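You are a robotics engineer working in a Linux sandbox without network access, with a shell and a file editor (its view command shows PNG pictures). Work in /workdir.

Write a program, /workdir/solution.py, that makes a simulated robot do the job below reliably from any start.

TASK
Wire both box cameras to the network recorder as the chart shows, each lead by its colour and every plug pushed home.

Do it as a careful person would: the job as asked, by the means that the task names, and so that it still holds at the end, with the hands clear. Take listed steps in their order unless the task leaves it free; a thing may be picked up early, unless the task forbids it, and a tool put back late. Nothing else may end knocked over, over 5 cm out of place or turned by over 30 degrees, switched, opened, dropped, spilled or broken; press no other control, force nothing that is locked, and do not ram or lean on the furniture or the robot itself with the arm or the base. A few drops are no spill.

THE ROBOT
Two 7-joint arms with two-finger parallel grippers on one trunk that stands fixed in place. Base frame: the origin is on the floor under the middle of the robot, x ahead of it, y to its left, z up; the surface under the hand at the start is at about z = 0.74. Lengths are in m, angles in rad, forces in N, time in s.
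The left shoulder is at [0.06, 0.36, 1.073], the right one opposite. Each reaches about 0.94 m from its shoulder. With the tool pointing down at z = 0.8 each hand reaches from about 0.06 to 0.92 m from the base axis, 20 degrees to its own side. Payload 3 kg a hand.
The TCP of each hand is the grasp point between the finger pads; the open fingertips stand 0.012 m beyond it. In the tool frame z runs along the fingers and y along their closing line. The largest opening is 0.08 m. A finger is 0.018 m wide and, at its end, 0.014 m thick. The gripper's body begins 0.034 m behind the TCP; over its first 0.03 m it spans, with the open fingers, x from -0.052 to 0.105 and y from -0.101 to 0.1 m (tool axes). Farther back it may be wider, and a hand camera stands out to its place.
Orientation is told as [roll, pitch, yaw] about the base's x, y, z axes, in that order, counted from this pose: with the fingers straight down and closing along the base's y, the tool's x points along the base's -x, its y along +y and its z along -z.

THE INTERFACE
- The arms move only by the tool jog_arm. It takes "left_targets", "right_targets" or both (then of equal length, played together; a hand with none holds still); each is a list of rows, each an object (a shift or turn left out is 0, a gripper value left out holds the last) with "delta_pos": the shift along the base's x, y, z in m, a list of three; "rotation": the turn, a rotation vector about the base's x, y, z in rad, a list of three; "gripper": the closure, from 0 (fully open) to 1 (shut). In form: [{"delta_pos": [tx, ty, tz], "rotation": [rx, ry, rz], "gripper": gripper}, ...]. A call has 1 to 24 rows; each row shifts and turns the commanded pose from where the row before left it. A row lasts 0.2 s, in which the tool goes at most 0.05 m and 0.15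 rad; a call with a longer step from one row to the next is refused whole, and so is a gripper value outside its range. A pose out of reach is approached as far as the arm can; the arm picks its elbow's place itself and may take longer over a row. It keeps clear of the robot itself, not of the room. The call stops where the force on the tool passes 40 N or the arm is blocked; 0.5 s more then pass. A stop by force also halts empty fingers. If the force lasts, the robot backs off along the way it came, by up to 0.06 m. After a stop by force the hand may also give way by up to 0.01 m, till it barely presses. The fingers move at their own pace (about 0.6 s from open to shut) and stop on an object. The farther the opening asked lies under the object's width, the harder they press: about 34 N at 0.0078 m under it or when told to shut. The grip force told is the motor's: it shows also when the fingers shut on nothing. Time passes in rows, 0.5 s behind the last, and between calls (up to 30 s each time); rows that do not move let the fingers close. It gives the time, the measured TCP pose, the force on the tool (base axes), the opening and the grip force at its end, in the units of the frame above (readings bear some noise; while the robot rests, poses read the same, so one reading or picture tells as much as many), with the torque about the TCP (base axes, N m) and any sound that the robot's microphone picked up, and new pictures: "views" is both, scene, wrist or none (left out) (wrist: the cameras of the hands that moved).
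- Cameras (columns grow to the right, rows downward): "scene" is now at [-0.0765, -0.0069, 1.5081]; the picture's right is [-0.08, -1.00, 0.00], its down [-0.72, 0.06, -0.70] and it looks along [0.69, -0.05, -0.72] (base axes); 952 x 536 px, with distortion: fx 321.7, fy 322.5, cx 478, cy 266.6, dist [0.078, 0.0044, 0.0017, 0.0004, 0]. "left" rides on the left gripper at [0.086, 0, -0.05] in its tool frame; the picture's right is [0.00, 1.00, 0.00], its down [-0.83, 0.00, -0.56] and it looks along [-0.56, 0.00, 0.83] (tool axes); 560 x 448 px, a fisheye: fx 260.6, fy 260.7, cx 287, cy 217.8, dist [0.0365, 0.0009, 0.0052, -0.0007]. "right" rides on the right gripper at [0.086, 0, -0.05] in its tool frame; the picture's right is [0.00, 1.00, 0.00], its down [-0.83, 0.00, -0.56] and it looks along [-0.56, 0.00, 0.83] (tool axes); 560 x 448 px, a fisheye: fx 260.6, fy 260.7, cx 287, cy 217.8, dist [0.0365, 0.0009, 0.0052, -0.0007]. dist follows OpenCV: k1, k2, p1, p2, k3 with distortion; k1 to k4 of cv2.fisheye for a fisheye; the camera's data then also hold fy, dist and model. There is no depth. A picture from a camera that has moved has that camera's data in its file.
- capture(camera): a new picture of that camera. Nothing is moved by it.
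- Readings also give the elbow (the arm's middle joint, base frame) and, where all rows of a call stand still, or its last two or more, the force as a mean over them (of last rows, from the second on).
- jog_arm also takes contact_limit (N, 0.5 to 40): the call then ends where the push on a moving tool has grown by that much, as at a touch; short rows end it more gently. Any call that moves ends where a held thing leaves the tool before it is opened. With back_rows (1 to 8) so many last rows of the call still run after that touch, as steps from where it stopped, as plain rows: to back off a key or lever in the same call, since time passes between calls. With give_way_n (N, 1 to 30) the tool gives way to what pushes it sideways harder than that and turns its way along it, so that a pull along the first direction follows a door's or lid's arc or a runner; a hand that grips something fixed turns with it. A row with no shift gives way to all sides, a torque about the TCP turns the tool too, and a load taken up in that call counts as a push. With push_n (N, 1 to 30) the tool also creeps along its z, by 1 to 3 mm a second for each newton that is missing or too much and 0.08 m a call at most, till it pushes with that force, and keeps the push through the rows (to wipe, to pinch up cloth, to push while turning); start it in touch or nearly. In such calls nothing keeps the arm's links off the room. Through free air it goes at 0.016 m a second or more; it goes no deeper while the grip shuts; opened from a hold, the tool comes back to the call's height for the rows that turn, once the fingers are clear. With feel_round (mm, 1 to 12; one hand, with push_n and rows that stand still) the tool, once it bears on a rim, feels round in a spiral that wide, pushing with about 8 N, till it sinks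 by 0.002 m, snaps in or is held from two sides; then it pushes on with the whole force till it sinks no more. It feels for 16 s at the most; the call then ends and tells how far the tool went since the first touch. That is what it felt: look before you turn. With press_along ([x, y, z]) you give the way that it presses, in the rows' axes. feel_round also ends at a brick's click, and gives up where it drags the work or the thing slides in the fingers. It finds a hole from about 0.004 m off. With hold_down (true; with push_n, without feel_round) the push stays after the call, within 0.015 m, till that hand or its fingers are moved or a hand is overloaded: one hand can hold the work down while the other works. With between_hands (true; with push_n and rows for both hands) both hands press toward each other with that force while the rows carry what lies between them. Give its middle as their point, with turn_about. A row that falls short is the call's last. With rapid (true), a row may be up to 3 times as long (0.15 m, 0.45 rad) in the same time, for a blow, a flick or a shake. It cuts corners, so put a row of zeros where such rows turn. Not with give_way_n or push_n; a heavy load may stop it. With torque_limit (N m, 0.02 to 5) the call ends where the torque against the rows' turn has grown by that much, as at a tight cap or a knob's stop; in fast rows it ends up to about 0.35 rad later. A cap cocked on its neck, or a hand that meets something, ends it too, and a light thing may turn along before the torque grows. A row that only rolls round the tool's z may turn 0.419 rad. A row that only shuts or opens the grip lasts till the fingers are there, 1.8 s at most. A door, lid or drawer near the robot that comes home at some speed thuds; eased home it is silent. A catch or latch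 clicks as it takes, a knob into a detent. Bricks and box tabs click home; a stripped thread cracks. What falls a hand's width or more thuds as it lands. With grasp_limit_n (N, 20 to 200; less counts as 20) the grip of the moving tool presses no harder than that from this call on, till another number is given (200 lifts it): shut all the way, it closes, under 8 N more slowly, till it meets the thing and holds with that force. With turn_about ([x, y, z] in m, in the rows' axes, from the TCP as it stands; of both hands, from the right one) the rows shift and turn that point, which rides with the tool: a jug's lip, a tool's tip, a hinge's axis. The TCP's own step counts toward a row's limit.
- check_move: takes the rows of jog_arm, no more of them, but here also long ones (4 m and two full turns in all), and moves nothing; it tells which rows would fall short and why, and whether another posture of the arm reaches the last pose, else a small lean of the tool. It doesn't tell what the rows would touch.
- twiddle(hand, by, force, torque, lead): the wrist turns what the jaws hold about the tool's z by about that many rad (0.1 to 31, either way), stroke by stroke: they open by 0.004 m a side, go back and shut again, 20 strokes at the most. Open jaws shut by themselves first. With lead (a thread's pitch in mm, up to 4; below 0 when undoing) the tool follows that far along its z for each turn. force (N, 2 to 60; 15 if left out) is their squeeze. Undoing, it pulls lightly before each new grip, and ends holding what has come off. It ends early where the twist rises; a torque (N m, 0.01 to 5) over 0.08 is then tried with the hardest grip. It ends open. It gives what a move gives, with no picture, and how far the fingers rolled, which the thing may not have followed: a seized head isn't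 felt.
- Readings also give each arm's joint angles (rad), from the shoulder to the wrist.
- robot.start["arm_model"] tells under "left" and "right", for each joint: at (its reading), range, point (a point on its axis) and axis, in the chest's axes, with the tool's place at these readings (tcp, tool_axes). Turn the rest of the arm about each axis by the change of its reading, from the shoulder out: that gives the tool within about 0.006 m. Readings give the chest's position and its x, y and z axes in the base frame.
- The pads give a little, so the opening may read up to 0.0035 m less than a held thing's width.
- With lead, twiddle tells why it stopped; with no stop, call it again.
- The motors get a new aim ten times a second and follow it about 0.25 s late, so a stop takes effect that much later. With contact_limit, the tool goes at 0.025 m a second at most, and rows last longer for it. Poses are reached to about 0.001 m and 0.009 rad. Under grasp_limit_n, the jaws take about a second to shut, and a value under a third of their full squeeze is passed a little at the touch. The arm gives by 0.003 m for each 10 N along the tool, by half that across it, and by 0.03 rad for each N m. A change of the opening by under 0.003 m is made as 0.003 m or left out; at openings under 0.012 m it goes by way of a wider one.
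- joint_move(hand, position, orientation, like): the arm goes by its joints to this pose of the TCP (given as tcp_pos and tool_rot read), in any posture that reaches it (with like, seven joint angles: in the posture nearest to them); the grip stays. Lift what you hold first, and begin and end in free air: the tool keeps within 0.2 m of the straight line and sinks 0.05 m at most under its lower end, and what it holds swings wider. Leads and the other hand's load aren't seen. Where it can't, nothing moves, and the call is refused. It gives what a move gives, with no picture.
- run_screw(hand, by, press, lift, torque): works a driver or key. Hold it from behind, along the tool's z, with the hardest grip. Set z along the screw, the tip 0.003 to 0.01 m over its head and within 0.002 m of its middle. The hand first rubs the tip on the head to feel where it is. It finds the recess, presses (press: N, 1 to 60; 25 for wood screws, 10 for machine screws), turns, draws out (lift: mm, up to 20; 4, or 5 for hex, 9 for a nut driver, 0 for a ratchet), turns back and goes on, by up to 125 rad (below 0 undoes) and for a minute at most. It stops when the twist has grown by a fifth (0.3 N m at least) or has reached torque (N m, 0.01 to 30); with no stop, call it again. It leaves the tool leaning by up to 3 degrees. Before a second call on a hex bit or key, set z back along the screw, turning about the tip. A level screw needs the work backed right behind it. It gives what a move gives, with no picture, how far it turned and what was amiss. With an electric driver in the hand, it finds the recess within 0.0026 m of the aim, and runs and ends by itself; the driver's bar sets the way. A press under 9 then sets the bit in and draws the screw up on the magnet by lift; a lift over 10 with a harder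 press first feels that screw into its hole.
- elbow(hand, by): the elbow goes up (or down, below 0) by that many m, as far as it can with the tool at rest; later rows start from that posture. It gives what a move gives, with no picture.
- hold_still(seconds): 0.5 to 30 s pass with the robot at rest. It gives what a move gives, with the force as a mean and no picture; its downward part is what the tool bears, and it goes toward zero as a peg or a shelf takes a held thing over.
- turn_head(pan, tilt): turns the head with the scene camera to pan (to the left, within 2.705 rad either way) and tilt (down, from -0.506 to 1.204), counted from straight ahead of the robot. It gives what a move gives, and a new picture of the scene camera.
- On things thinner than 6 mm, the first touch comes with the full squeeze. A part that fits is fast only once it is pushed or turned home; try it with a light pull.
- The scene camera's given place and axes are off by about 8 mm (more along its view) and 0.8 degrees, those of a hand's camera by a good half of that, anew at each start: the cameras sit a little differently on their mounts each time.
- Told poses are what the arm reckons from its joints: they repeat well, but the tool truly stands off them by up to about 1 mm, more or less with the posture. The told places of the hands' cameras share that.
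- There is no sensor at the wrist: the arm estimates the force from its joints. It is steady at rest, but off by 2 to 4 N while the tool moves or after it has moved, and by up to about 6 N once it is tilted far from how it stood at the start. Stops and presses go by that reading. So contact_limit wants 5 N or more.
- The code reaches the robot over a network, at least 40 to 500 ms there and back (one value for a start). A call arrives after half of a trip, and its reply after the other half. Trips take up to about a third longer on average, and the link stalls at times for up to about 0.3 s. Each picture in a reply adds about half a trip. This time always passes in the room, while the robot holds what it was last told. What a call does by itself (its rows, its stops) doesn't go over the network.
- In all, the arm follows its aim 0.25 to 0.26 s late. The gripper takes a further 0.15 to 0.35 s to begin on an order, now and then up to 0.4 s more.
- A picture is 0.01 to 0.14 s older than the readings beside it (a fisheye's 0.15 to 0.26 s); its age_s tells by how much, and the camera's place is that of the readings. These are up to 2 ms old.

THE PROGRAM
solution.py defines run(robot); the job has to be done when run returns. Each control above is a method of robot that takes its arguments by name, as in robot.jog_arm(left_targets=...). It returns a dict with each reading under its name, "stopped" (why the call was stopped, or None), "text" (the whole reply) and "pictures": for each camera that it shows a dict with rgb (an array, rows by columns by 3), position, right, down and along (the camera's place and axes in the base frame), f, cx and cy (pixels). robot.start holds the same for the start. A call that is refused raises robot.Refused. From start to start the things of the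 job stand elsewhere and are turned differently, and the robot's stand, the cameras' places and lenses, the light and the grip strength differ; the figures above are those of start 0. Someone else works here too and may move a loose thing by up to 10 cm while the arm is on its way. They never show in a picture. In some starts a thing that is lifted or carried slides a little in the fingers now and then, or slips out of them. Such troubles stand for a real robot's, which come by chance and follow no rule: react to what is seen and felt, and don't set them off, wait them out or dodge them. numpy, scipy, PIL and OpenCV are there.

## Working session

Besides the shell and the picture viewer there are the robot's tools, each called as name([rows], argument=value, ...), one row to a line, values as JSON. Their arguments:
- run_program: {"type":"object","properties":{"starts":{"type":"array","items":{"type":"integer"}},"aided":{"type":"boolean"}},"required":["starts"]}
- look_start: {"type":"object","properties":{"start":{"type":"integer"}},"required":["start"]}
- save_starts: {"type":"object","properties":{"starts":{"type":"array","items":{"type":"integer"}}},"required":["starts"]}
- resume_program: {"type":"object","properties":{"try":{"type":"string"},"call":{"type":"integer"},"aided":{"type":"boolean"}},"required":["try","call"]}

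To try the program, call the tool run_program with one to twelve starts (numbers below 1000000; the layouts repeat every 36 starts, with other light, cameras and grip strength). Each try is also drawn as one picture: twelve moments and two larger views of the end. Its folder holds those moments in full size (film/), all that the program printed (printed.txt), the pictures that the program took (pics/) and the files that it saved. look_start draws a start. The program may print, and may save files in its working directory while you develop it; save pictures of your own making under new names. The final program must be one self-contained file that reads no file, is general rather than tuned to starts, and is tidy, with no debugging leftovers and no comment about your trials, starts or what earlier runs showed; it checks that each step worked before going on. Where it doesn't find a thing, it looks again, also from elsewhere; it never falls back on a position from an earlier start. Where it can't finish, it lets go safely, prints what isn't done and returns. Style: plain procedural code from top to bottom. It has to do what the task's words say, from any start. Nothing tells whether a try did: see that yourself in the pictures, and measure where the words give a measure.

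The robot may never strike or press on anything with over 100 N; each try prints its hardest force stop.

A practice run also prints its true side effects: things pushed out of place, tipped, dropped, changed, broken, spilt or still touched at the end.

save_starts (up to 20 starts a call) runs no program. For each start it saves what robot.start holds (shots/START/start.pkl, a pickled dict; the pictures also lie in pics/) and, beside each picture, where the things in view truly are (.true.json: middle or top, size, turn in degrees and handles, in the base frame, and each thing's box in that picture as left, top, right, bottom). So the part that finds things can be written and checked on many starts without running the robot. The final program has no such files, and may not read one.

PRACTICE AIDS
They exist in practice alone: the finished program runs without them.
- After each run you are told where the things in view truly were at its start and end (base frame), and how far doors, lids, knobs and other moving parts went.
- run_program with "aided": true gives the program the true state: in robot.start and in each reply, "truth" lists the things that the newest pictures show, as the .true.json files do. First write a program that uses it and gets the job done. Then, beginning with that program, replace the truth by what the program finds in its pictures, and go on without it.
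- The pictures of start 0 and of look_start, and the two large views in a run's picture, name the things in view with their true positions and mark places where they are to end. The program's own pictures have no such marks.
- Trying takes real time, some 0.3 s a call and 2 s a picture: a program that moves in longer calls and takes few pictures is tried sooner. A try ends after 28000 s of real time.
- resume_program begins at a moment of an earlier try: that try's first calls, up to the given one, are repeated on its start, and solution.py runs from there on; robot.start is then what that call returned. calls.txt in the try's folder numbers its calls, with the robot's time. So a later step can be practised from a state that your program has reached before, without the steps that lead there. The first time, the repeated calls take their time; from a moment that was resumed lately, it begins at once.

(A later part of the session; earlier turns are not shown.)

```bash
cd /workdir; ls; ls runs | tail -8; for s in 2 17 26; do echo == $s; cat runs/015_start$s/log.txt; done
```

```text
dev
pics
runs
shots
solution.py
start0
014_start5
014_start6
014_start7
014_start8
014_start9
015_start17
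015_start2
015_start26
== 2
mount left [ 82.1  -1.1 -50.9] 1.0
mount right [ 89.8   6.4 -56.7] 1.0
recorder guess {'middle': array([0.778 , 0.0105, 0.78  ]), 'yaw': np.float64(0.0), 'score': 0.9175684452056885}
{'recorder': {'middle': array([0.77760861, 0.01099712, 0.77924505]), 'yaw': np.float64(0.0001677489886024685), 'score': 0.8172092437744141}, 'white camera': {'middle': array([0.77746268, 0.31146971, 0.77949902]), 'yaw': np.float64(0.0018984300339117501), 'score': 0.8562549352645874}, 'grey camera': {'middle': array([ 0.77770524, -0.28917302,  0.77977352]), 'yaw': np.float64(-6.422446124479315e-05), 'score': 0.9006641507148743}}
chart 0.85 [0.968 0.017 0.889] [ 0.88  0.   -0.48]
   blue [1.2000000476837158, -0.5, -0.5, -0.5, -0.5, 1.5, -0.5, -0.5, -0.5, -0.5]
   yellow [-1.2999999523162842, -1.2000000476837158, -1.2000000476837158, 0.8999999761581421, -1.2999999523162842, -1.2999999523162842, -1.2999999523162842, -0.8999999761581421, -1.0, 0.4000000059604645]
   red [-0.699999988079071, 0.6000000238418579, 0.8999999761581421, -0.699999988079071, -0.699999988079071, -0.699999988079071, -0.699999988079071, -0.699999988079071, -0.699999988079071, -0.699999988079071]
   green [-0.4000000059604645, -0.4000000059604645, -0.4000000059604645, -0.4000000059604645, -0.4000000059604645, -0.4000000059604645, -0.4000000059604645, 0.699999988079071, 0.6000000238418579, -0.4000000059604645]
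{'blue': [('white camera', 'NET'), ('recorder', 'CH 3')], 'yellow': [('recorder', 'CH 1'), ('grey camera', 'NET')], 'red': [('white camera', '12V'), ('recorder', '12V A')], 'green': [('recorder', '12V B'), ('grey camera', '12V')]}
== 17
mount left [ 90.9   0.5 -54.8] 1.0
mount right [ 84.8   0.8 -45.4] 1.0
recorder guess {'middle': array([0.784 , 0.0105, 0.78  ]), 'yaw': np.float64(0.0), 'score': 0.9118756055831909}
{'recorder': {'middle': array([0.77809803, 0.01195469, 0.77936821]), 'yaw': np.float64(0.0039313517816230836), 'score': 0.8310600519180298}, 'white camera': {'middle': array([0.77792807, 0.31165924, 0.77983756]), 'yaw': np.float64(0.002928229444481257), 'score': 0.8296130299568176}, 'grey camera': {'middle': array([ 0.77743935, -0.28924553,  0.77969666]), 'yaw': np.float64(-0.0007166970479441364), 'score': 0.9049798846244812}}
chart 0.88 [0.978 0.005 0.89 ] [ 0.88  0.   -0.48]
   blue [0.5, -0.5, -0.5, -0.5, -0.5, 0.800000011920929, -0.5, -0.5, -0.4000000059604645, -0.5]
   yellow [-1.2999999523162842, -1.2999999523162842, -1.2999999523162842, 0.20000000298023224, -1.2999999523162842, -1.2999999523162842, -1.2999999523162842, -0.800000011920929, -0.8999999761581421, -0.10000000149011612]
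chart 0.83 [0.978 0.001 0.89 ] [ 0.88 -0.04 -0.48]
   blue [0.5, -0.5, -0.5, -0.5, -0.5, 0.699999988079071, -0.5, -0.5, -0.5, -0.5]
   yellow [-1.2999999523162842, -1.100000023841858, -1.100000023841858, 0.4000000059604645, -1.2999999523162842, -1.2999999523162842, -1.2999999523162842, -0.699999988079071, -0.699999988079071, 0.20000000298023224]
   red [-0.699999988079071, 0.10000000149011612, 0.20000000298023224, -0.699999988079071, -0.699999988079071, -0.699999988079071, -0.699999988079071, -0.699999988079071, -0.699999988079071, -0.699999988079071]
   green [-0.4000000059604645, -0.4000000059604645, -0.4000000059604645, -0.4000000059604645, -0.4000000059604645, -0.4000000059604645, -0.4000000059604645, 0.6000000238418579, 0.6000000238418579, -0.4000000059604645]
{'blue': [('white camera', 'NET'), ('recorder', 'CH 3')], 'yellow': [('recorder', 'CH 1'), ('grey camera', 'NET')], 'red': [('white camera', '12V'), ('recorder', '12V A')], 'green': [('recorder', '12V B'), ('grey camera', '12V')]}
== 26
mount left [ 80.4  -1.8 -52.3] 1.0
mount right [ 82.6  -1.1 -46.6] 1.0
recorder guess {'middle': array([0.778 , 0.0135, 0.78  ]), 'yaw': np.float64(0.0), 'score': 0.8925243616104126}
{'recorder': {'middle': array([0.77844941, 0.01227213, 0.77968299]), 'yaw': np.float64(0.0041387731670987395), 'score': 0.8091166615486145}, 'white camera': {'middle': array([0.77778783, 0.31193516, 0.77959294]), 'yaw': np.float64(0.003148607982958536), 'score': 0.8594655990600586}, 'grey camera': {'middle': array([ 0.77721325, -0.28929756,  0.77949933]), 'yaw': np.float64(0.000994508486375589), 'score': 0.9099680185317993}}
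chart 0.85 [0.978 0.031 0.888] [ 0.88 -0.04 -0.48]
   blue [1.0, -0.5, -0.5, -0.5, -0.5, 1.399999976158142, -0.5, -0.4000000059604645, -0.4000000059604645, -0.5]
   yellow [-1.2000000476837158, -1.2999999523162842, -1.2999999523162842, 0.30000001192092896, -1.2999999523162842, -1.2999999523162842, -1.2999999523162842, -1.0, -1.0, 0.20000000298023224]
   red [-0.699999988079071, 0.5, 0.6000000238418579, -0.699999988079071, -0.699999988079071, -0.699999988079071, -0.699999988079071, -0.699999988079071, -0.699999988079071, -0.699999988079071]
   green [-0.4000000059604645, -0.4000000059604645, -0.4000000059604645, -0.4000000059604645, -0.4000000059604645, -0.4000000059604645, -0.4000000059604645, 0.5, 0.5, -0.4000000059604645]
{'blue': [('white camera', 'NET'), ('recorder', 'CH 3')], 'yellow': [('recorder', 'CH 1'), ('grey camera', 'NET')], 'red': [('white camera', '12V'), ('recorder', '12V A')], 'green': [('recorder', '12V B'), ('grey camera', '12V')]}
```

```bash
cd /workdir/dev; cat build.sh; wc -l see.py act.py; cat see.py
```

```text
#!/bin/bash
cd /workdir/dev
if [ "$1" = final ]; then cat see.py act.py | grep -v '#D$' | python3 -c "import sys;print(sys.stdin.read().rstrip())" > ../solution.py; else cat see.py act.py > ../solution.py; fi
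python3 -c "import ast;ast.parse(open('/workdir/solution.py').read())" && wc -l ../solution.py
  405 see.py
  689 act.py
 1094 total
import cv2
import numpy as np
from scipy.optimize import least_squares
from scipy.spatial.transform import Rotation

BENCH = 0.74
SOCKET_Z = BENCH + 0.040
UP = np.array([0.0, 0.0, 1.0])

BODY = 0.013
# Plugs: half sizes of the body (along, across, up), its edge radius and the length of the nose.
PLUG = {"net": {"half": np.array([0.013, 0.00735, 0.0064]), "radius": 0.0015, "nose": 0.013},
        "power": {"half": np.array([0.013, 0.0064, 0.0064]), "radius": 0.0025, "nose": 0.010}}
KIND = {"blue": "net", "yellow": "net", "red": "power", "green": "power"}

# Devices, as seen from the front: half width, depth, top and the lettering's height over the sockets,
# shades of face and lettering, and the sockets with their places to the right of the middle.
DEVICES = {
    "recorder": {"half": 0.155, "depth": 0.11, "top": 0.029, "label": 0.019, "shade": 0.22, "print": 0.55,
                 "sockets": {"12V A": -0.125, "CH 1": -0.075, "CH 2": -0.025, "CH 3": 0.025, "CH 4": 0.075, "12V B": 0.125}},
    "white camera": {"half": 0.039, "depth": 0.16, "top": 0.035, "label": 0.023, "shade": 0.85, "print": 0.55,
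                     "sockets": {"NET": -0.021, "12V": 0.021}},
    "grey camera": {"half": 0.039, "depth": 0.16, "top": 0.035, "label": 0.023, "shade": 0.35, "print": 0.5,
                    "sockets": {"12V": -0.021, "NET": 0.021}}}

# The chart leans back and draws the devices as boxes in a row: middle, half width, shade and scale of the sockets' places.
CHART_LEAN = 0.5
CHART = {"white camera": (-0.167, 0.037, 0.9, 0.83), "recorder": (0.0, 0.0915, 0.25, 0.55), "grey camera": (0.167, 0.037, 0.45, 0.83)}


def turn(vector):
    return Rotation.from_rotvec(vector).as_matrix()


def heading(yaw, pitch=0.0):
    """Axes (along, left, up) of a thing that points towards yaw, nose down by pitch."""
    return turn([0.0, 0.0, yaw]) @ turn([0.0, pitch, 0.0])


def make_view(picture):
    """A picture with its camera's told pose and lens."""
    return {"rgb": np.asarray(picture["rgb"], np.float32), "eye": np.array(picture["position"], float),
            "axes": np.array([picture["right"], picture["down"], picture["along"]], float),
            "focal": np.array([picture["f"], picture.get("fy", picture["f"])]),
            "centre": np.array([picture["cx"], picture["cy"]]),
            "dist": np.array(picture.get("dist", [0.0] * 5), float), "fisheye": picture.get("model") == "fisheye"}


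def mounted_view(picture, tcp, tool, mount):
    """A hand camera's picture, posed by the tool's reading and the camera's measured place on the tool."""
    return {**make_view(picture), "eye": tcp + tool @ mount[0], "axes": mount[1] @ tool.T, "tcp": tcp, "tool": tool}


def project(view, points):
    """Pixels of points in the base frame; those that the camera can't see fall outside the picture."""
    x, y, z = np.moveaxis((points - view["eye"]) @ view["axes"].T, -1, 0)
    k = view["dist"]
    if view["fisheye"]:
        off_axis = np.hypot(x, y) + 1e-12
        angle = np.arctan2(off_axis, z)
        a2 = angle * angle
        scale = angle * (1 + a2 * (k[0] + a2 * (k[1] + a2 * (k[2] + a2 * k[3])))) / off_axis
        u, v, seen = x * scale, y * scale, angle < 1.08
    else:
        seen = z > 0.05
        x, y = x / np.maximum(z, 0.05), y / np.maximum(z, 0.05)
        r2 = x * x + y * y
        scale = 1 + r2 * (k[0] + r2 * (k[1] + r2 * k[4]))
        u = x * scale + 2 * k[2] * x * y + k[3] * (r2 + 2 * x * x)
        v = y * scale + 2 * k[3] * x * y + k[2] * (r2 + 2 * y * y)
    return np.where(seen[..., None], np.stack([u, v], -1) * view["focal"] + view["centre"], -99.0).astype(np.float32)


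def sample(view, points):
    """The picture's colours at a two-dimensional array of points; black where there are none."""
    return cv2.remap(view["rgb"], project(view, points), None, cv2.INTER_LINEAR)


def plane(middle, right, down, half_width, half_height, step):
    """A grid of points on a plane."""
    across = np.arange(-round(half_width / step), round(half_width / step) + 1) * step
    along = np.arange(-round(half_height / step), round(half_height / step) + 1) * step
    return middle + across[None, :, None] * right + along[:, None, None] * down


def colourness(rgb, colour):
    """Above 0 where the pixels have the lead's colour, and about 1 where they have it in full."""
    logs = np.log(rgb + 8.0)
    red, blue = logs[..., 0] - logs[..., 1], logs[..., 2] - logs[..., 1]
    if colour == "blue":
        return np.minimum(blue - red - 0.22, 2 * blue - 0.1) / 0.45
    if colour == "red":
        return (red + 0.5 * blue - 0.35) / 0.5
    if colour == "green":
        return np.minimum(-red - 0.15, -blue - 0.15) / 0.35
    return np.minimum(-blue - 0.48 - 0.9 * np.maximum(red, 0.1), 3 * red + 0.3) / 0.45


def fit_edges(view, outline, find_edge, centre, axes, leeway, reaches):
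    """Moves a rigid thing till its outline lies on the picture's edges.

    leeway tells how far it may be off, in shifts along and turns about its own axes.
    Gives its pose and the share of the outline that was found."""
    moved = np.zeros(6)
    for reach in reaches:
        points, normals = outline(centre + axes @ moved[:3], axes @ turn(moved[3:]))
        pixel = np.linalg.norm(points.mean(0) - view["eye"]) / view["focal"][0]
        steps = np.arange(-2 * (reach + 4), 2 * (reach + 4) + 1) * 0.5
        offsets, found = find_edge(sample(view, points[:, None] + pixel * steps[None, :, None] * normals[:, None]), steps)
        slopes = np.hstack([normals @ axes, np.cross(points - centre - axes @ moved[:3], normals) @ axes]) / pixel
        change, misses = np.zeros(6), offsets
        for tolerance in (reach, reach / 2, reach / 4 + 0.3, 0.5):
            weights = found / (1 + (misses / tolerance) ** 2)
            matrix = slopes.T @ (weights[:, None] * slopes) + np.diag(1 / np.square(leeway))
            change = np.linalg.solve(matrix, slopes.T @ (weights * offsets) - moved / np.square(leeway))
            misses = offsets - slopes @ change
        moved += change
    return centre + axes @ moved[:3], axes @ turn(moved[3:]), np.mean(found & (np.abs(misses) < 1.0))


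def blend_edge(profiles, steps, strength):
    """Per profile, the place near its strongest step at which the colours of both sides are mixed evenly."""
    index = np.argmax(strength[:, 6:-6], axis=1) + 6
    rows = np.arange(len(profiles))
    around = profiles[rows[:, None], index[:, None] + np.arange(-5, 6)]
    inner, outer = around[:, :2].mean(1), around[:, -2:].mean(1)
    contrast = np.sum((inner - outer) ** 2, -1) + 1e-6
    share = np.clip(np.einsum("nkc,nc->nk", around - outer[:, None], inner - outer) / contrast[:, None], 0, 1)
    return steps[index] + 0.5 * (share.sum(1) - 5.5), inner, outer


def step_strength(values):
    """How much the values fall from just inside each place to just outside it."""
    smooth = cv2.blur(values.astype(np.float32), (5, 1))
    return np.roll(smooth, 3, axis=1) - np.roll(smooth, -3, axis=1)


def dark_edge(profiles, steps):
    offsets, inner, outer = blend_edge(profiles, steps, step_strength(-np.log(profiles.mean(-1) + 20)))
    return offsets, outer.mean(-1) > 1.4 * inner.mean(-1) + 5


def colour_edge(profiles, steps, colour):
    offsets, inner, outer = blend_edge(profiles, steps, step_strength(np.clip(colourness(profiles, colour), -0.3, 0.6)))
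    return offsets, (colourness(inner, colour) > 0) & (colourness(outer, colour) < 0.1)


def pad_outline(width, eye):
    """Points on the edges of both black finger pads, with outward normals, in the tool frame."""
    points, normals = [], []
    for side in (-1, 1):
        for t in np.linspace(0, 1, 8):
            y = side * (width / 2 + 0.0025 + 0.0045 * t)
            points += [[0.0087, y, 0.010], [-0.0087, y, -0.00515],
                       [0.0087, side * (width / 2 + 0.00935), -0.003 + 0.011 * t],
                       [-0.006 + 0.012 * t, side * (width / 2 + 0.0082), -0.00515]]
            edges = [[0, -1, 0], [0, 1, 0], [0, 0, side], [side, 0, 0]]
            normals += list(np.cross(np.array(points[-4:]) - eye, edges))
    return np.array(points), np.array(normals) / np.linalg.norm(normals, axis=1, keepdims=True)


def measure_mount(picture, tcp, tool, width):
    """A hand camera's true place and axes in the tool frame, from its view of the pads, and how well they fit."""
    view = make_view(picture)
    told = (view["eye"] - tcp) @ tool
    points, normals = pad_outline(width, told)
    points = points - told
    sideways, forward = np.arange(-0.018, 0.0181, 0.0012), np.arange(-0.03, 0.0301, 0.002)
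    shifts = np.stack(np.meshgrid(sideways, sideways, forward), -1).reshape(-1, 3) @ view["axes"]

    def brightness(out):
        return np.log(sample(view, view["eye"] + shifts[:, None] + (points + out * normals)[::3] @ tool.T).mean(-1) + 20)

    shift = shifts[np.argmax(np.clip(brightness(0.001) - brightness(-0.001), -0.7, 0.7).mean(1))]
    at, axes, share = fit_edges(view, lambda at, axes: (at + points @ axes.T, normals @ axes.T), dark_edge,
                                view["eye"] + shift, tool, [0.03] * 3 + [0.01] * 3, (4, 3, 2, 2))
    return (told + (view["eye"] - at) @ axes, view["axes"] @ axes), share


def body_outline(kind, eye, centre, axes):
    """Points on the silhouette of a plug's body, with outward normals."""
    radius = PLUG[kind]["radius"]
    half = PLUG[kind]["half"] - radius
    eye = (eye - centre) @ axes
    points, normals = [], []
    for along, first, second in ((0, 1, 2), (1, 2, 0), (2, 0, 1)):
        for sign1, sign2 in ((-1, -1), (-1, 1), (1, -1), (1, 1)):
            if (sign1 * eye[first] > half[first]) == (sign2 * eye[second] > half[second]):
                continue
            edge = np.zeros((12, 3))
            edge[:, along] = np.linspace(-1, 1, 12) * half[along]
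            edge[:, first], edge[:, second] = sign1 * half[first], sign2 * half[second]
            normal = np.cross(edge - eye, np.eye(3)[along])
            normal *= (np.sign(np.sum(normal * edge, 1)) / np.linalg.norm(normal, axis=1))[:, None]
            points.append(edge + radius * normal)
            normals.append(normal)
    return centre + np.vstack(points) @ axes.T, np.vstack(normals) @ axes.T


def fit_plug(view, colour, centre, axes, leeway, reaches=(8, 4, 2, 2)):
    return fit_edges(view, lambda at, turned: body_outline(KIND[colour], view["eye"], at, turned),
                     lambda profiles, steps: colour_edge(profiles, steps, colour), centre, axes, leeway, reaches)


def socket_kind(label):
    return "power" if "12V" in label else "net"


def hole_shape(kind, right, up):
    if kind == "net":
        return (np.abs(right) < 0.0065) & (np.abs(up) < 0.0045)
    return np.hypot(right, up) < 0.0033


def face_template(name, step):
    """The shades of a device's front from 0.03 m over its sockets down; the dark recorder's with the bench around it."""
    device = DEVICES[name]
    margin, below = (0.012, 0.045) if name == "recorder" else (-0.003, 0.016)
    grid = plane(np.array([0.0, (0.03 - below) / 2]), np.array([1.0, 0.0]), np.array([0.0, -1.0]),
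                 device["half"] + margin, (0.03 + below) / 2, step / 3)
    right, up = grid[..., 0], grid[..., 1]
    shades = np.where((np.abs(right) < device["half"]) & (up > BENCH - SOCKET_Z), device["shade"], 0.65)
    for label, place in device["sockets"].items():
        if name == "recorder":
            shades[(np.abs(right - place) < 0.0115) & (np.abs(up) < 0.0106)] = 0.4
        shades[(np.abs(right - place) < 0.014) & (np.abs(up - device["label"]) < 0.005)] = device["print"]
        shades[hole_shape(socket_kind(label), right - place, up)] = 0.15
    shades = cv2.resize(shades.astype(np.float32), None, fx=1 / 3, fy=1 / 3, interpolation=cv2.INTER_AREA)
    return cv2.GaussianBlur(shades, (0, 0), 0.7)


def search_face(view, name, around, yaws, depths, half_width, step):
    """The best match of a device's front on upright planes near a place: its middle, yaw and score."""
    template = face_template(name, step)
    best = {"score": -1.0}
    for yaw in yaws:
        ahead, left, _ = heading(yaw).T
        grid = plane(around + (0.03 - step * len(template) / 2) * UP, -left, -UP,
                     half_width + DEVICES[name]["half"] + 0.015, step * (len(template) / 2 + 1), step)
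        for depth in depths:
            shades = cv2.GaussianBlur(sample(view, grid + depth * ahead).mean(-1), (0, 0), 0.8)
            scores = cv2.matchTemplate(shades, template, cv2.TM_CCOEFF_NORMED)
            _, score, _, (column, _) = cv2.minMaxLoc(scores)
            if score > best["score"]:
                middle = around + depth * ahead - (column - (scores.shape[1] - 1) / 2) * step * left
                best = {"middle": middle, "yaw": yaw, "score": score}
    return best


def find_hole(view, kind, near, yaw, reach, margin):
    """The middle of a socket's dark hole on the face's plane, within reach of a place, or None."""
    step = 0.0002
    right = -heading(yaw)[:, 1]
    half = np.array([0.0065, 0.0045] if kind == "net" else [0.0033, 0.0033]) + margin
    grid = plane(np.zeros(2), np.array([1.0, 0.0]), np.array([0.0, 1.0]), half[0], half[1], step)
    template = cv2.GaussianBlur(1 - hole_shape(kind, grid[..., 0], grid[..., 1]).astype(np.float32), (0, 0), 2)
    patch = sample(view, plane(near, right, -UP, half[0] + reach, half[1] + reach, step)).min(-1)
    scores = cv2.matchTemplate(patch, template, cv2.TM_CCOEFF_NORMED)
    _, score, _, peak = cv2.minMaxLoc(scores)
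    middle = (np.array(scores.shape[::-1]) - 1) / 2
    if score < 0.75 or np.any(np.abs(peak - middle) > middle - 1):
        return None
    column, row = peak
    fine = [(a - c) / (2 * (a - 2 * b + c) - 1e-9)
            for a, b, c in (scores[row, column - 1:column + 2], scores[row - 1:row + 2, column])]
    shift = (peak - middle + fine) * step
    return near + shift[0] * right - shift[1] * UP


def socket_place(device, name, label):
    return device["middle"] - DEVICES[name]["sockets"][label] * heading(device["yaw"])[:, 1]


def measure_device(view, name, guess, half_width):
    """A device's middle and yaw from a near view of its sockets, or None."""
    device = search_face(view, name, guess["middle"], guess["yaw"] + np.arange(-2, 3) * 0.035,
                         np.arange(-0.045, 0.046, 0.003), half_width, 0.002)
    if device["score"] < 0.5:
        return None
    for reach in (0.005, 0.002):
        holes = {label: find_hole(view, socket_kind(label), socket_place(device, name, label), device["yaw"], reach, 0.003)
                 for label in DEVICES[name]["sockets"]}
        rays = {label: (hole - view["eye"]) / np.linalg.norm(hole - view["eye"])
                for label, hole in holes.items() if hole is not None}
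        if len(rays) < min(4, len(holes)):
            return None

        def misses(pose):
            places = [socket_place({"middle": pose[:3], "yaw": pose[3]}, name, label) - view["eye"] for label in rays]
            return np.r_[np.cross(places, list(rays.values())).ravel() / 0.0002,
                         (pose[2] - SOCKET_Z) / 0.001, (pose[3] - guess["yaw"]) / 0.02]

        fit = least_squares(misses, np.r_[device["middle"], device["yaw"]], loss="soft_l1", x_scale=0.001)
        device.update(middle=fit.x[:3], yaw=fit.x[3])
    return device if np.median(np.abs(fit.fun)) < 2 else None


def find_chart(view, around, yaw):
    """The middle of the chart's row of boxes near a place, and the sheet's axes, or None."""
    step = 0.002
    grid = plane(np.zeros(2), np.array([1.0, 0.0]), np.array([0.0, 1.0]), 0.208, 0.044, step)
    template = np.full(grid.shape[:2], 0.8, np.float32)
    for middle, half_width, shade, _ in CHART.values():
        template[(np.abs(grid[..., 0] - middle) < half_width) & (np.abs(grid[..., 1]) < 0.036)] = shade
    matches = []
    for turned in yaw + np.arange(-3, 4) * 0.05:
        axes = heading(turned, CHART_LEAN)
        for depth in np.arange(-0.08, 0.081, 0.008):
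            grid = plane(around + depth * axes[:, 0], -axes[:, 1], -axes[:, 2], 0.33, 0.11, step)
            scores = cv2.matchTemplate(sample(view, grid).mean(-1), template, cv2.TM_CCOEFF_NORMED)
            _, score, _, (column, row) = cv2.minMaxLoc(scores)
            matches.append((score, grid[row + template.shape[0] // 2, column + template.shape[1] // 2], axes))
    score, middle, axes = max(matches, key=lambda match: match[0])
    dbg("chart", round(score, 2), np.round(middle, 3), np.round(axes[:, 0], 2)) #D
    return (middle, axes) if score > 0.55 else None


def read_chart(view, middle, axes):
    """Per colour, the two sockets at which its line ends on the chart, or None where that isn't plain."""
    under = middle - 0.045 * axes[:, 2]
    paper = np.median(sample(view, plane(under, -axes[:, 1], -axes[:, 2], 0.2, 0.003, 0.001)), (0, 1))
    strips = {(name, label): sample(view, plane(under - (box + scale * right) * axes[:, 1], -axes[:, 1], -axes[:, 2], 0.009, 0.003, 0.001))
              for name, (box, _, _, scale) in CHART.items() for label, right in DEVICES[name]["sockets"].items()}
    wiring = {}
    for colour, kind in KIND.items():
        shown = {socket: colourness(strip * 190 / (paper + 1), colour).mean(0).max() for socket, strip in strips.items()}
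        dbg("  ", colour, np.round(list(shown.values()), 1).tolist()) #D
        wiring[colour] = [socket for socket in shown if shown[socket] > 0 and socket_kind(socket[1]) == kind]
        if sorted(name == "recorder" for name, _ in wiring[colour]) != [False, True]:
            return None
    return wiring


def disc(size):
    return cv2.getStructuringElement(cv2.MORPH_ELLIPSE, (size, size))


def cable_shown(view, colour, place, axes):
    """How much of a short stretch at a place has a cable of this colour running along it."""
    strip = sample(view, plane(place, axes[:, 1], axes[:, 0], 0.008, 0.008, 0.001))
    return np.clip(colourness(strip, colour).max(1) * 2 + 0.7, 0, 1).mean()


def find_plugs(view, colour, around, half_depth, half_width):
    """The plugs of a colour that lie on the bench in a field: their middles and yaws."""
    height = BENCH + PLUG[KIND[colour]]["half"][2]
    grid = plane(np.r_[around[:2], height], np.array([0.0, 1.0, 0.0]), np.array([1.0, 0.0, 0.0]), half_width, half_depth, 0.001)
    rgb = cv2.GaussianBlur(sample(view, grid), (0, 0), 0.8)
    mask = (colourness(rgb, colour) > 0).astype(np.uint8)
    crossing = np.any([colourness(rgb, other) > 0 for other in KIND if other != colour], 0).astype(np.uint8)
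    mask = cv2.morphologyEx(mask, cv2.MORPH_CLOSE, disc(3)) | (cv2.morphologyEx(mask, cv2.MORPH_CLOSE, disc(13)) & cv2.dilate(crossing, disc(5)))
    _, _, stats, middles = cv2.connectedComponentsWithStats(cv2.morphologyEx(mask, cv2.MORPH_OPEN, disc(9)))
    yaws = np.linspace(-np.pi, np.pi, 90, endpoint=False)
    ahead = np.stack([np.cos(yaws), np.sin(yaws), 0 * yaws], -1)[:, None]
    along = np.arange(-0.036, 0.0361, 0.001)
    plugs = []
    for area, (column, row) in zip(stats[1:, cv2.CC_STAT_AREA], middles[1:]):
        if not 150 < area < 1500:
            continue
        centre = grid[0, 0] + [row * 0.001, column * 0.001, 0.0]
        filled = np.clip(colourness(sample(view, centre + along[None, :, None] * ahead), colour) * 2 + 0.3, 0, 1)
        scores = filled[:, along < -0.012].mean(1) - filled[:, along > 0.022].mean(1)
        scores = np.convolve(np.r_[scores[-1], scores, scores[0]], np.ones(3) / 3, "valid")
        centre, axes, share = fit_plug(view, colour, centre, heading(yaws[np.argmax(scores)]),
                                       [0.01, 0.01, 1e-5, 1e-4, 1e-4, 0.2], (4, 3, 2))
        behind, before = (cable_shown(view, colour, centre + sign * 0.03 * axes[:, 0], axes) for sign in (-1, 1))
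        if share > 0.45 and abs(behind - before) > 0.15:
            nose = axes[:, 0] if behind >= before else -axes[:, 0]
            plugs.append({"colour": colour, "centre": centre, "yaw": np.arctan2(nose[1], nose[0]), "share": share})
    return plugs


def others(colour):
    return [other for other in KIND if other != colour]


def colour_area(view, colours, middle, axes, half_length, half_width):
    """How many square millimetres of a level patch show one of these colours."""
    rgb = sample(view, plane(middle, axes[:, 1], axes[:, 0], half_width, half_length, 0.001))
    return sum(np.sum(colourness(rgb, colour) > 0) for colour in colours)


def trace_cable(view, plug):
    """Stations along the first 0.2 m of a plug's cable: place, yaw towards the plug and the colours that lie over it."""
    colour, yaw = plug["colour"], plug["yaw"]
    place = np.r_[plug["centre"][:2], BENCH + 0.004] - 0.014 * heading(yaw)[:, 0]
    stations, last_shown = [], 0
    while len(stations) < min(40, last_shown + 8):
        yaws = yaw + np.linspace(-0.4, 0.4, 17)
        backs = -np.stack([np.cos(yaws), np.sin(yaws), 0 * yaws], -1)
        rgb = sample(view, place + np.arange(0.003, 0.016, 0.001)[None, :, None] * backs[:, None])
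        crossed = np.max([colourness(rgb, other) for other in others(colour)], 0)
        scores = np.clip(np.maximum(colourness(rgb, colour), np.minimum(crossed, -0.1)), -0.5, 1).mean(1) - 0.6 * (yaws - yaw) ** 2
        if scores.max() < -0.3:
            break
        yaw = yaws[np.argmax(scores)]
        axes = heading(yaw)
        rgb = sample(view, plane(place - 0.0025 * axes[:, 0], axes[:, 1], axes[:, 0], 0.002, 0.002, 0.0005))
        own = colourness(rgb, colour).max(1)
        over = [other for other in others(colour) if np.any((own < 0) & (colourness(rgb, other)[:, 4] > 0.1))]
        place = place - 0.005 * axes[:, 0]
        stations.append({"place": place, "yaw": yaw, "over": over})
        if own.min() > 0:
            last_shown = len(stations)
    return stations[:last_shown]
```

```bash
cd /workdir/dev; sed -n 1,350p act.py
```

```text
SIDE = {"left": 1, "right": -1}
SHOULDER = np.array([0.06, 0.36, 1.073])
REACH = 0.79
DOWN = np.diag([-1.0, 1.0, -1.0])
TRAVEL_Z = SOCKET_Z + 0.055
CARRY_Z = SOCKET_Z + 0.02
OPENING = 0.027

# The hand as boxes in the tool frame: fingers, body, the block on its front, camera.
HAND = np.vstack([np.stack(np.meshgrid(*np.linspace(low, high, 12).T), -1).reshape(-1, 3) for low, high in (
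    ([-0.011, -0.034, -0.034], [0.011, 0.034, 0.012]), ([-0.020, -0.101, -0.100], [0.020, 0.101, -0.034]),
    ([-0.052, -0.017, -0.081], [-0.020, 0.017, -0.046]), ([0.072, -0.016, -0.083], [0.112, 0.016, -0.049]))])


def tool_axes(yaw, tilt):
    """The tool's axes with the fingers down, leaning towards yaw by tilt."""
    return heading(yaw, -tilt) @ DOWN


def wrapped(angle):
    return (angle + np.pi) % (2 * np.pi) - np.pi


def told_pose(rig, hand):
    now = rig["now"]
    return np.array(now[hand + "_tcp_pos"], float), Rotation.from_euler("xyz", now[hand + "_tool_rot"]).as_matrix() @ DOWN


def hand_view(rig, hand):
    import pickle, sys; v = mounted_view(rig["now"]["pictures"][hand], *told_pose(rig, hand), rig["mounts"][hand]); v.pop("rgb"); rig.setdefault("log", []).append((hand, rig["calls"], sys._getframe(1).f_code.co_name, np.array(rig["now"]["pictures"][hand]["position"]), v)); pickle.dump((rig["log"], rig["devices"]), open("views.pkl", "wb")) #D
    return mounted_view(rig["now"]["pictures"][hand], *told_pose(rig, hand), rig["mounts"][hand])


def stretch(hand, place, axes):
    """How far the wrist is from the shoulder."""
    return np.linalg.norm(place - 0.21 * axes[:, 2] - SHOULDER * [1, SIDE[hand], 1])


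def clear_of_devices(rig, place, axes):
    """Whether a hand in this pose keeps off the devices and the plugs that sit in them."""
    points = place + HAND @ axes.T
    for name, device in rig["devices"].items():
        ahead, left, up = ((points - device["middle"]) @ heading(device["yaw"])).T
        size = DEVICES[name]
        hit = (ahead > -0.004) & (ahead < size["depth"]) & (np.abs(left) < size["half"] + 0.004) & (up < size["top"] + 0.003)
        for label, right in size["sockets"].items():
            if (name, label) in rig["filled"]:
                hit |= (ahead > -0.032) & (ahead < 0.0) & (np.abs(left + right) < 0.011) & (up < 0.007)
        if hit.any():
            return False
    return True


def move(rig, goals, step=0.04, opening=None, look=False, **options):
    """Takes each hand straight to its place and axes. Tells whether all got there."""
    ways = {hand: (place - rig["aim"][hand][0], Rotation.from_matrix(axes @ rig["aim"][hand][1].T).as_rotvec())
            for hand, (place, axes) in goals.items()}
    count = max(int(max(np.linalg.norm(shift) / step, np.linalg.norm(spin) / 0.12)) + 1 for shift, spin in ways.values())
    rest = 3 if look else 0
    grip = {} if opening is None else {"gripper": 1 - opening / 0.08}
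    rows = {hand: [{"delta_pos": (shift / count).tolist(), "rotation": (spin / count).tolist(), **grip}] * count
            + [{"delta_pos": [0.0, 0.0, 0.0]}] * rest for hand, (shift, spin) in ways.items()}
    for first in range(0, count + rest, 24):
        views = "wrist" if look and first + 24 >= count + rest else "none"
        reply = rig["robot"].jog_arm(**{hand + "_targets": rows[hand][first:first + 24] for hand in goals}, views=views, **options)
        rig["now"].update(reply)
        rig["calls"] += 1 #D
        if reply.get("heard") not in (None, "snap") or (reply["stopped"] and options.get("contact_limit", 0) < 20): dbg("      call", rig["calls"], list(goals), reply.get("heard"), (reply["stopped"] or "")[:90], [reply[h + "_contact_force"] for h in goals]) #D
        rig["snapped"] = rig["snapped"] or "snap" in str(reply.get("heard"))
        if reply["stopped"]:
            break
    for hand, goal in goals.items():
        rig["aim"][hand] = told_pose(rig, hand) if reply["stopped"] else goal
    if reply["stopped"] or "contact_limit" in options:
        return not reply["stopped"]
    short = [hand for hand in goals if np.linalg.norm(told_pose(rig, hand)[0] - goals[hand][0]) > 0.005]
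    for hand in short:
        dbg("      short", hand, told_pose(rig, hand)[0], goals[hand][0]) #D
        rig["aim"][hand] = told_pose(rig, hand)
    return not short


def shift_hand(rig, hand, by, **options):
    place, axes = rig["aim"][hand]
    return move(rig, {hand: (place + by, axes)}, **options)


def set_fingers(rig, hand, opening):
    """Opens or shuts the fingers and gives the width at which they stand."""
    shift_hand(rig, hand, np.zeros(3), opening=opening)
    return rig["now"][hand + "_width"]


def rise(rig):
    """Lifts low hands over the devices."""
    for hand in SIDE:
        missing = TRAVEL_Z - rig["aim"][hand][0][2]
        if missing > 0.002:
            shift_hand(rig, hand, missing * UP, step=0.02)


def lower(rig, hand, place, axes):
    """Takes a hand straight down to a place, gently at the end. Tells whether it got there."""
    if move(rig, {hand: (place + 0.022 * UP, axes)}, step=0.025) \
            and move(rig, {hand: (place + 0.003 * UP, axes)}, step=0.005, contact_limit=10):
        move(rig, {hand: (place, axes)}, step=0.0011, contact_limit=8)
    return told_pose(rig, hand)[0][2] < place[2] + 0.0035


def bench_place(rig, before, left, height):
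    """A place before the recorder's face, to the left of its middle and over the bench."""
    recorder = rig["devices"]["recorder"]
    return np.r_[recorder["middle"][:2], BENCH] + heading(recorder["yaw"]) @ [-before, left, height]


def travel(rig, hand, place, axes, span=(), **options):
    """Takes an empty hand to a place over the devices' height, with the other hand out of its way to all of span."""
    rise(rig)
    other = "left" if hand == "right" else "right"
    aside = max(SIDE[other] * point[1] + 0.36 for point in (place, *span))
    parked, now = np.array([0.55, SIDE[other] * max(aside, 0.2), BENCH + 0.24]), rig["aim"][other][0]
    if SIDE[other] * now[1] < aside - 0.01:
        move(rig, {other: (parked, tool_axes(0.0, 0.0))})
    return move(rig, {hand: (place, axes)}, **options)


def measure_mounts(rig):
    """Finds how both hand cameras sit, from pictures of the open fingers against the bench."""
    for ahead, aside in ((0.45, 0.22), (0.40, 0.16), (0.48, 0.28)):
        goals = {hand: (np.array([ahead, aside * side, BENCH + 0.14]), tool_axes(0.0, -0.4)) for hand, side in SIDE.items()}
        if not move(rig, goals, opening=0.08, look=True):
            continue
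        for hand in SIDE:
            mount, share = measure_mount(rig["now"]["pictures"][hand], *told_pose(rig, hand), rig["now"][hand + "_width"])
            dbg("mount", hand, np.round(mount[0] * 1000, 1), share) #D
            if share > 0.8:
                rig["mounts"].setdefault(hand, mount)
        if len(rig["mounts"]) == 2:
            return True
    return False


def look_at_face(rig, device):
    """A near view of a device's sockets by the nearer hand, or None."""
    hand = "left" if device["middle"][1] > 0 else "right"
    place = device["middle"] + heading(device["yaw"]) @ [-0.058, 0.0, 0.07]
    return hand_view(rig, hand) if travel(rig, hand, place, tool_axes(device["yaw"], 0.2), opening=0.08, look=True) else None


def find_recorder(rig):
    for ahead, aside in ((0.56, 0.15), (0.48, 0.15), (0.56, 0.32)):
        rise(rig)
        goals = {hand: (np.array([ahead, aside * side, BENCH + 0.27]), tool_axes(0.0, 0.2)) for hand, side in SIDE.items()}
        if not move(rig, goals, look=True):
            continue
        guess = max((search_face(hand_view(rig, hand), "recorder", np.array([ahead + 0.2, aside * side, SOCKET_Z]),
                                 np.arange(-3, 4) * 0.08, np.arange(-0.15, 0.151, 0.006), 0.25, 0.003)
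                     for hand, side in SIDE.items()), key=lambda face: face["score"])
        dbg("recorder guess", guess) #D
        view = look_at_face(rig, guess) if guess["score"] > 0.55 else None
        recorder = view and measure_device(view, "recorder", guess, 0.04)
        if recorder:
            rig["devices"]["recorder"] = recorder
            return True
    return False


def find_cameras(rig):
    """Looks along the recorder's line on both sides for the box cameras."""
    for aside in (0.3, -0.3, 0.42, -0.42, 0.22, -0.22):
        guess = {"middle": bench_place(rig, 0.0, aside, SOCKET_Z - BENCH), "yaw": rig["devices"]["recorder"]["yaw"]}
        view = look_at_face(rig, guess)
        for name in DEVICES:
            camera = view and name not in rig["devices"] and measure_device(view, name, guess, 0.09)
            if camera:
                rig["devices"][name] = camera
        if len(rig["devices"]) == len(DEVICES):
            return True
    return False


def find_wiring(rig):
    """Reads the chart that stands behind the recorder."""
    yaw = rig["devices"]["recorder"]["yaw"]
    for hand, before, left in (("left", 0.13, 0.0), ("right", 0.13, 0.0), ("left", 0.08, 0.04), ("right", 0.2, -0.04)):
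        if travel(rig, hand, bench_place(rig, before, left, 0.22), tool_axes(yaw, 0.65), opening=0.08, look=True):
            view = hand_view(rig, hand)
            chart = find_chart(view, bench_place(rig, -0.2, 0.0, 0.15), yaw)
            rig["wiring"] = chart and read_chart(view, *chart)
            if rig["wiring"]:
                return True
    return False


def seat(rig, socket):
    """The middle and axes of a plug's body when it is home in a socket."""
    device = rig["devices"][socket[0]]
    axes = heading(device["yaw"])
    return socket_place(device, *socket) - BODY * axes[:, 0], axes


def survey(rig, further, wider):
    """Looks over the bench with both hands. Gives the sockets that hold their plug and the loose plugs."""
    rise(rig)
    yaw = rig["devices"]["recorder"]["yaw"]
    goals = {hand: (bench_place(rig, 0.09 + further, side * (0.18 + wider), 0.22), tool_axes(yaw, -0.12)) for hand, side in SIDE.items()}
    if not move(rig, goals, opening=0.08, look=True):
        return None
    views = [hand_view(rig, hand) for hand in SIDE]
    filled, plugs = [], []
    for colour, sockets in rig["wiring"].items():
        for socket in sockets:
            centre, axes = seat(rig, socket)
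            if max(colour_area(view, [colour], centre + 0.003 * UP, axes, 0.010, 0.005) for view in views) > 100:
                filled.append(socket)
        seated = [seat(rig, socket)[0] for socket in sockets if socket in filled]
        found = [{**plug, "view": view} for view in views
                 for plug in find_plugs(view, colour, view["eye"] + [0.06, 0.0, 0.0], 0.21, 0.28)]
        found.sort(key=lambda plug: np.linalg.norm(plug["centre"] - plug["view"]["eye"]))
        loose = []
        for plug in found:
            ray = (plug["centre"] - plug["view"]["eye"]) / np.linalg.norm(plug["centre"] - plug["view"]["eye"])
            if all(np.linalg.norm(np.cross(centre - plug["centre"], ray)) > 0.018 for centre in seated) \
                    and all(np.linalg.norm(plug["centre"] - known["centre"]) > 0.013 for known in loose):
                loose.append(plug)
        plugs += sorted(loose, key=lambda plug: -plug["share"])[:len(sockets) - len(seated)]
    return filled, [{**plug, "cable": trace_cable(plug["view"], plug)} for plug in plugs]


def grasp_height(tilt, clearance):
    return BENCH + 0.012 * np.cos(tilt) + 0.009 * np.sin(tilt) + clearance


def fingers_free(place, axes, plugs):
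    """Whether the open fingers come down beside all these plugs."""
    for plug in plugs:
        points = plug["centre"] + np.linspace(-0.02, 0.024, 9)[:, None] * heading(plug["yaw"])[:, 0]
        along, across, _ = ((points - place) @ axes).T
        if np.any((np.abs(along) < 0.018) & (np.abs(across) < OPENING / 2 + 0.022)):
            return False
    return True


def in_field(rig, place, sockets):
    """Whether a plug at this place would lie under or close beside a lead that hangs from these sockets."""
    ahead, left, _ = np.array([(place - centre) @ axes for centre, axes in (seat(rig, socket) for socket in sockets)]).T
    return ahead.max() > -0.155 and left.min() < 0.033 and left.max() > -0.033


def among(place, places):
    return any(np.linalg.norm(place[:2] - other[:2]) < 0.012 for other in places)


def plan_grasp(rig, hands, plug, goal, neighbours):
    """A hand and its pose to take a plug to a goal, or None where the plug has to be drawn free first."""
    view, axes, foreign = plug["view"], heading(plug["yaw"]), others(plug["colour"])
    place = plug["centre"] - 0.004 * axes[:, 0]
    covered = colour_area(view, foreign, plug["centre"] + 0.007 * UP, axes, 0.013, 0.004) > 8
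    hanging = [colour for colour in foreign
               if any(in_field(rig, place - [0.04, 0.0, 0.0], [socket]) for socket in rig["wiring"][colour] if socket in rig["filled"])]
    if covered or colour_area(view, hanging, place + 0.022 * UP, axes, 0.009, OPENING / 2 + 0.012) > 20 \
            or abs(wrapped(plug["yaw"])) > 1.9 or not fingers_free(place, axes, neighbours):
        return None
    cable_beside = colour_area(view, foreign, place - 0.004 * UP, axes, 0.012, OPENING / 2 + 0.015) > 8
    for clearance in (0.0044,) if cable_beside else (0.0014, 0.0044):
        for tilt in (0.2, 0.3):
            for skew in (0.0, 0.15, -0.15):
                pose = np.r_[place[:2], grasp_height(tilt, clearance)], tool_axes(plug["yaw"] + skew, tilt)
                strain = {hand: max(stretch(hand, *pose), stretch(hand, goal, tool_axes(0.0, tilt))) for hand in hands}
                hand = min(strain, key=strain.get)
                if strain[hand] < REACH and clear_of_devices(rig, *pose):
                    return hand, pose
    return None


def holds_plug(rig, hand, colour):
    """Whether the fingers stand as wide as the plug's body, less the pads' give."""
    return -0.0015 < rig["now"][hand + "_width"] - 2 * PLUG[KIND[colour]]["half"][1] < 0.0005


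def pick(rig, hand, plug, goal, neighbours):
    """Grips a plug after a near look. Gives its middle and axes in the tool frame, or None."""
    for _ in range(3):
        above = np.r_[plug["centre"][:2], TRAVEL_Z], tool_axes(plug["yaw"], 0.2)
        if not travel(rig, hand, *above, span=[goal], opening=OPENING, look=True):
            return None
        view = hand_view(rig, hand)
        found = [near for near in find_plugs(view, plug["colour"], plug["centre"], 0.05, 0.05) if near["share"] > 0.55]
        if not found:
            dbg("    not found at hover") #D
            return None
        near = {**min(found, key=lambda near: np.linalg.norm(near["centre"] - plug["centre"])), "view": view}
        dbg("    near", np.round(near["centre"], 4), round(near["yaw"], 2), round(near["share"], 2)) #D
        plan = plan_grasp(rig, [hand], near, goal, neighbours)
        if plan is None:
            dbg("    no plan at hover") #D
            return None
        steady = np.linalg.norm(near["centre"] - plug["centre"]) < 0.015 and abs(wrapped(near["yaw"] - plug["yaw"])) < 0.35
        plug = near
        if steady:
            break
    place, axes = plan[1]
    if move(rig, {hand: (np.r_[place[:2], TRAVEL_Z - 0.01], axes)}) and lower(rig, hand, place, axes):
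        set_fingers(rig, hand, 0.0)
        dbg("    grasp", np.round(place, 4), np.round(rig["now"][hand + "_tool_rot"], 2), rig["now"][hand + "_width"], rig["now"][hand + "_grasp_force"]) #D
        if holds_plug(rig, hand, plug["colour"]):
            tcp, tool = told_pose(rig, hand)
            return (plug["centre"] - tcp) @ tool * [1, 0, 1], tool.T @ np.c_[np.cross(tool[:, 1], UP), tool[:, 1], UP]
        set_fingers(rig, hand, OPENING)
    return None


def carrying(hold, centre, axes):
    """The tool's pose that brings a held plug to this middle and these axes."""
    tool = axes @ hold[1].T
    return centre - tool @ hold[0], tool


def held_plug(rig, hand, hold):
    tcp, tool = told_pose(rig, hand)
    return tcp + tool @ hold[0], tool @ hold[1]


def check_hold(rig, hand, colour, hold):
    """The held plug's pose in the tool frame as the newest picture shows it, or None."""
    view = hand_view(rig, hand)
    centre, axes = held_plug(rig, hand, hold)
    leeway = [0.002, 0.0004, 0.004, 0.01, 0.12, 0.015]
    fits = [fit_plug(view, colour, centre + drop * UP, axes @ turn([0.0, pitch, 0.0]), leeway)
            for drop, pitch in ((0.0, 0.0), (-0.004, 0.0), (0.0, 0.25), (0.0, -0.25))]
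    centre, axes, share = max(fits, key=lambda fit: fit[2] + 0.12 * (fit is fits[0]))
    seen = (centre - view["tcp"]) @ view["tool"], view["tool"].T @ axes
    dbg("    hold", np.round((seen[0] - hold[0]) @ hold[1] * 1000, 1), np.round(Rotation.from_matrix(hold[1].T @ seen[1]).as_rotvec(), 3), np.round([f[2] for f in fits], 2)) #D
    truth_hold(rig, hand, colour, centre, axes) #D
    rig["log"][-1][4].update(colour=colour, hold=hold, truth=[t for t in rig["now"].get("truth", []) if colour in t["name"] and "plug" in t["name"]]) #D
    return seen if share > 0.4 else None


def firm(hold):
    """Whether a plug sits in the fingers so that it can be pushed home."""
    ahead, _, up = hold[0] @ hold[1]
    tilt = np.arcsin(hold[1][2, 0])
    return -0.0005 < ahead < 0.012 and up > -0.0145 and -0.05 < tilt < 0.42


def push_home(rig, hand, hold, home, ahead):
    """Pushes a plug that is lined up with its socket straight in till it snaps. Tells whether it is home."""
    rig["snapped"] = False
```

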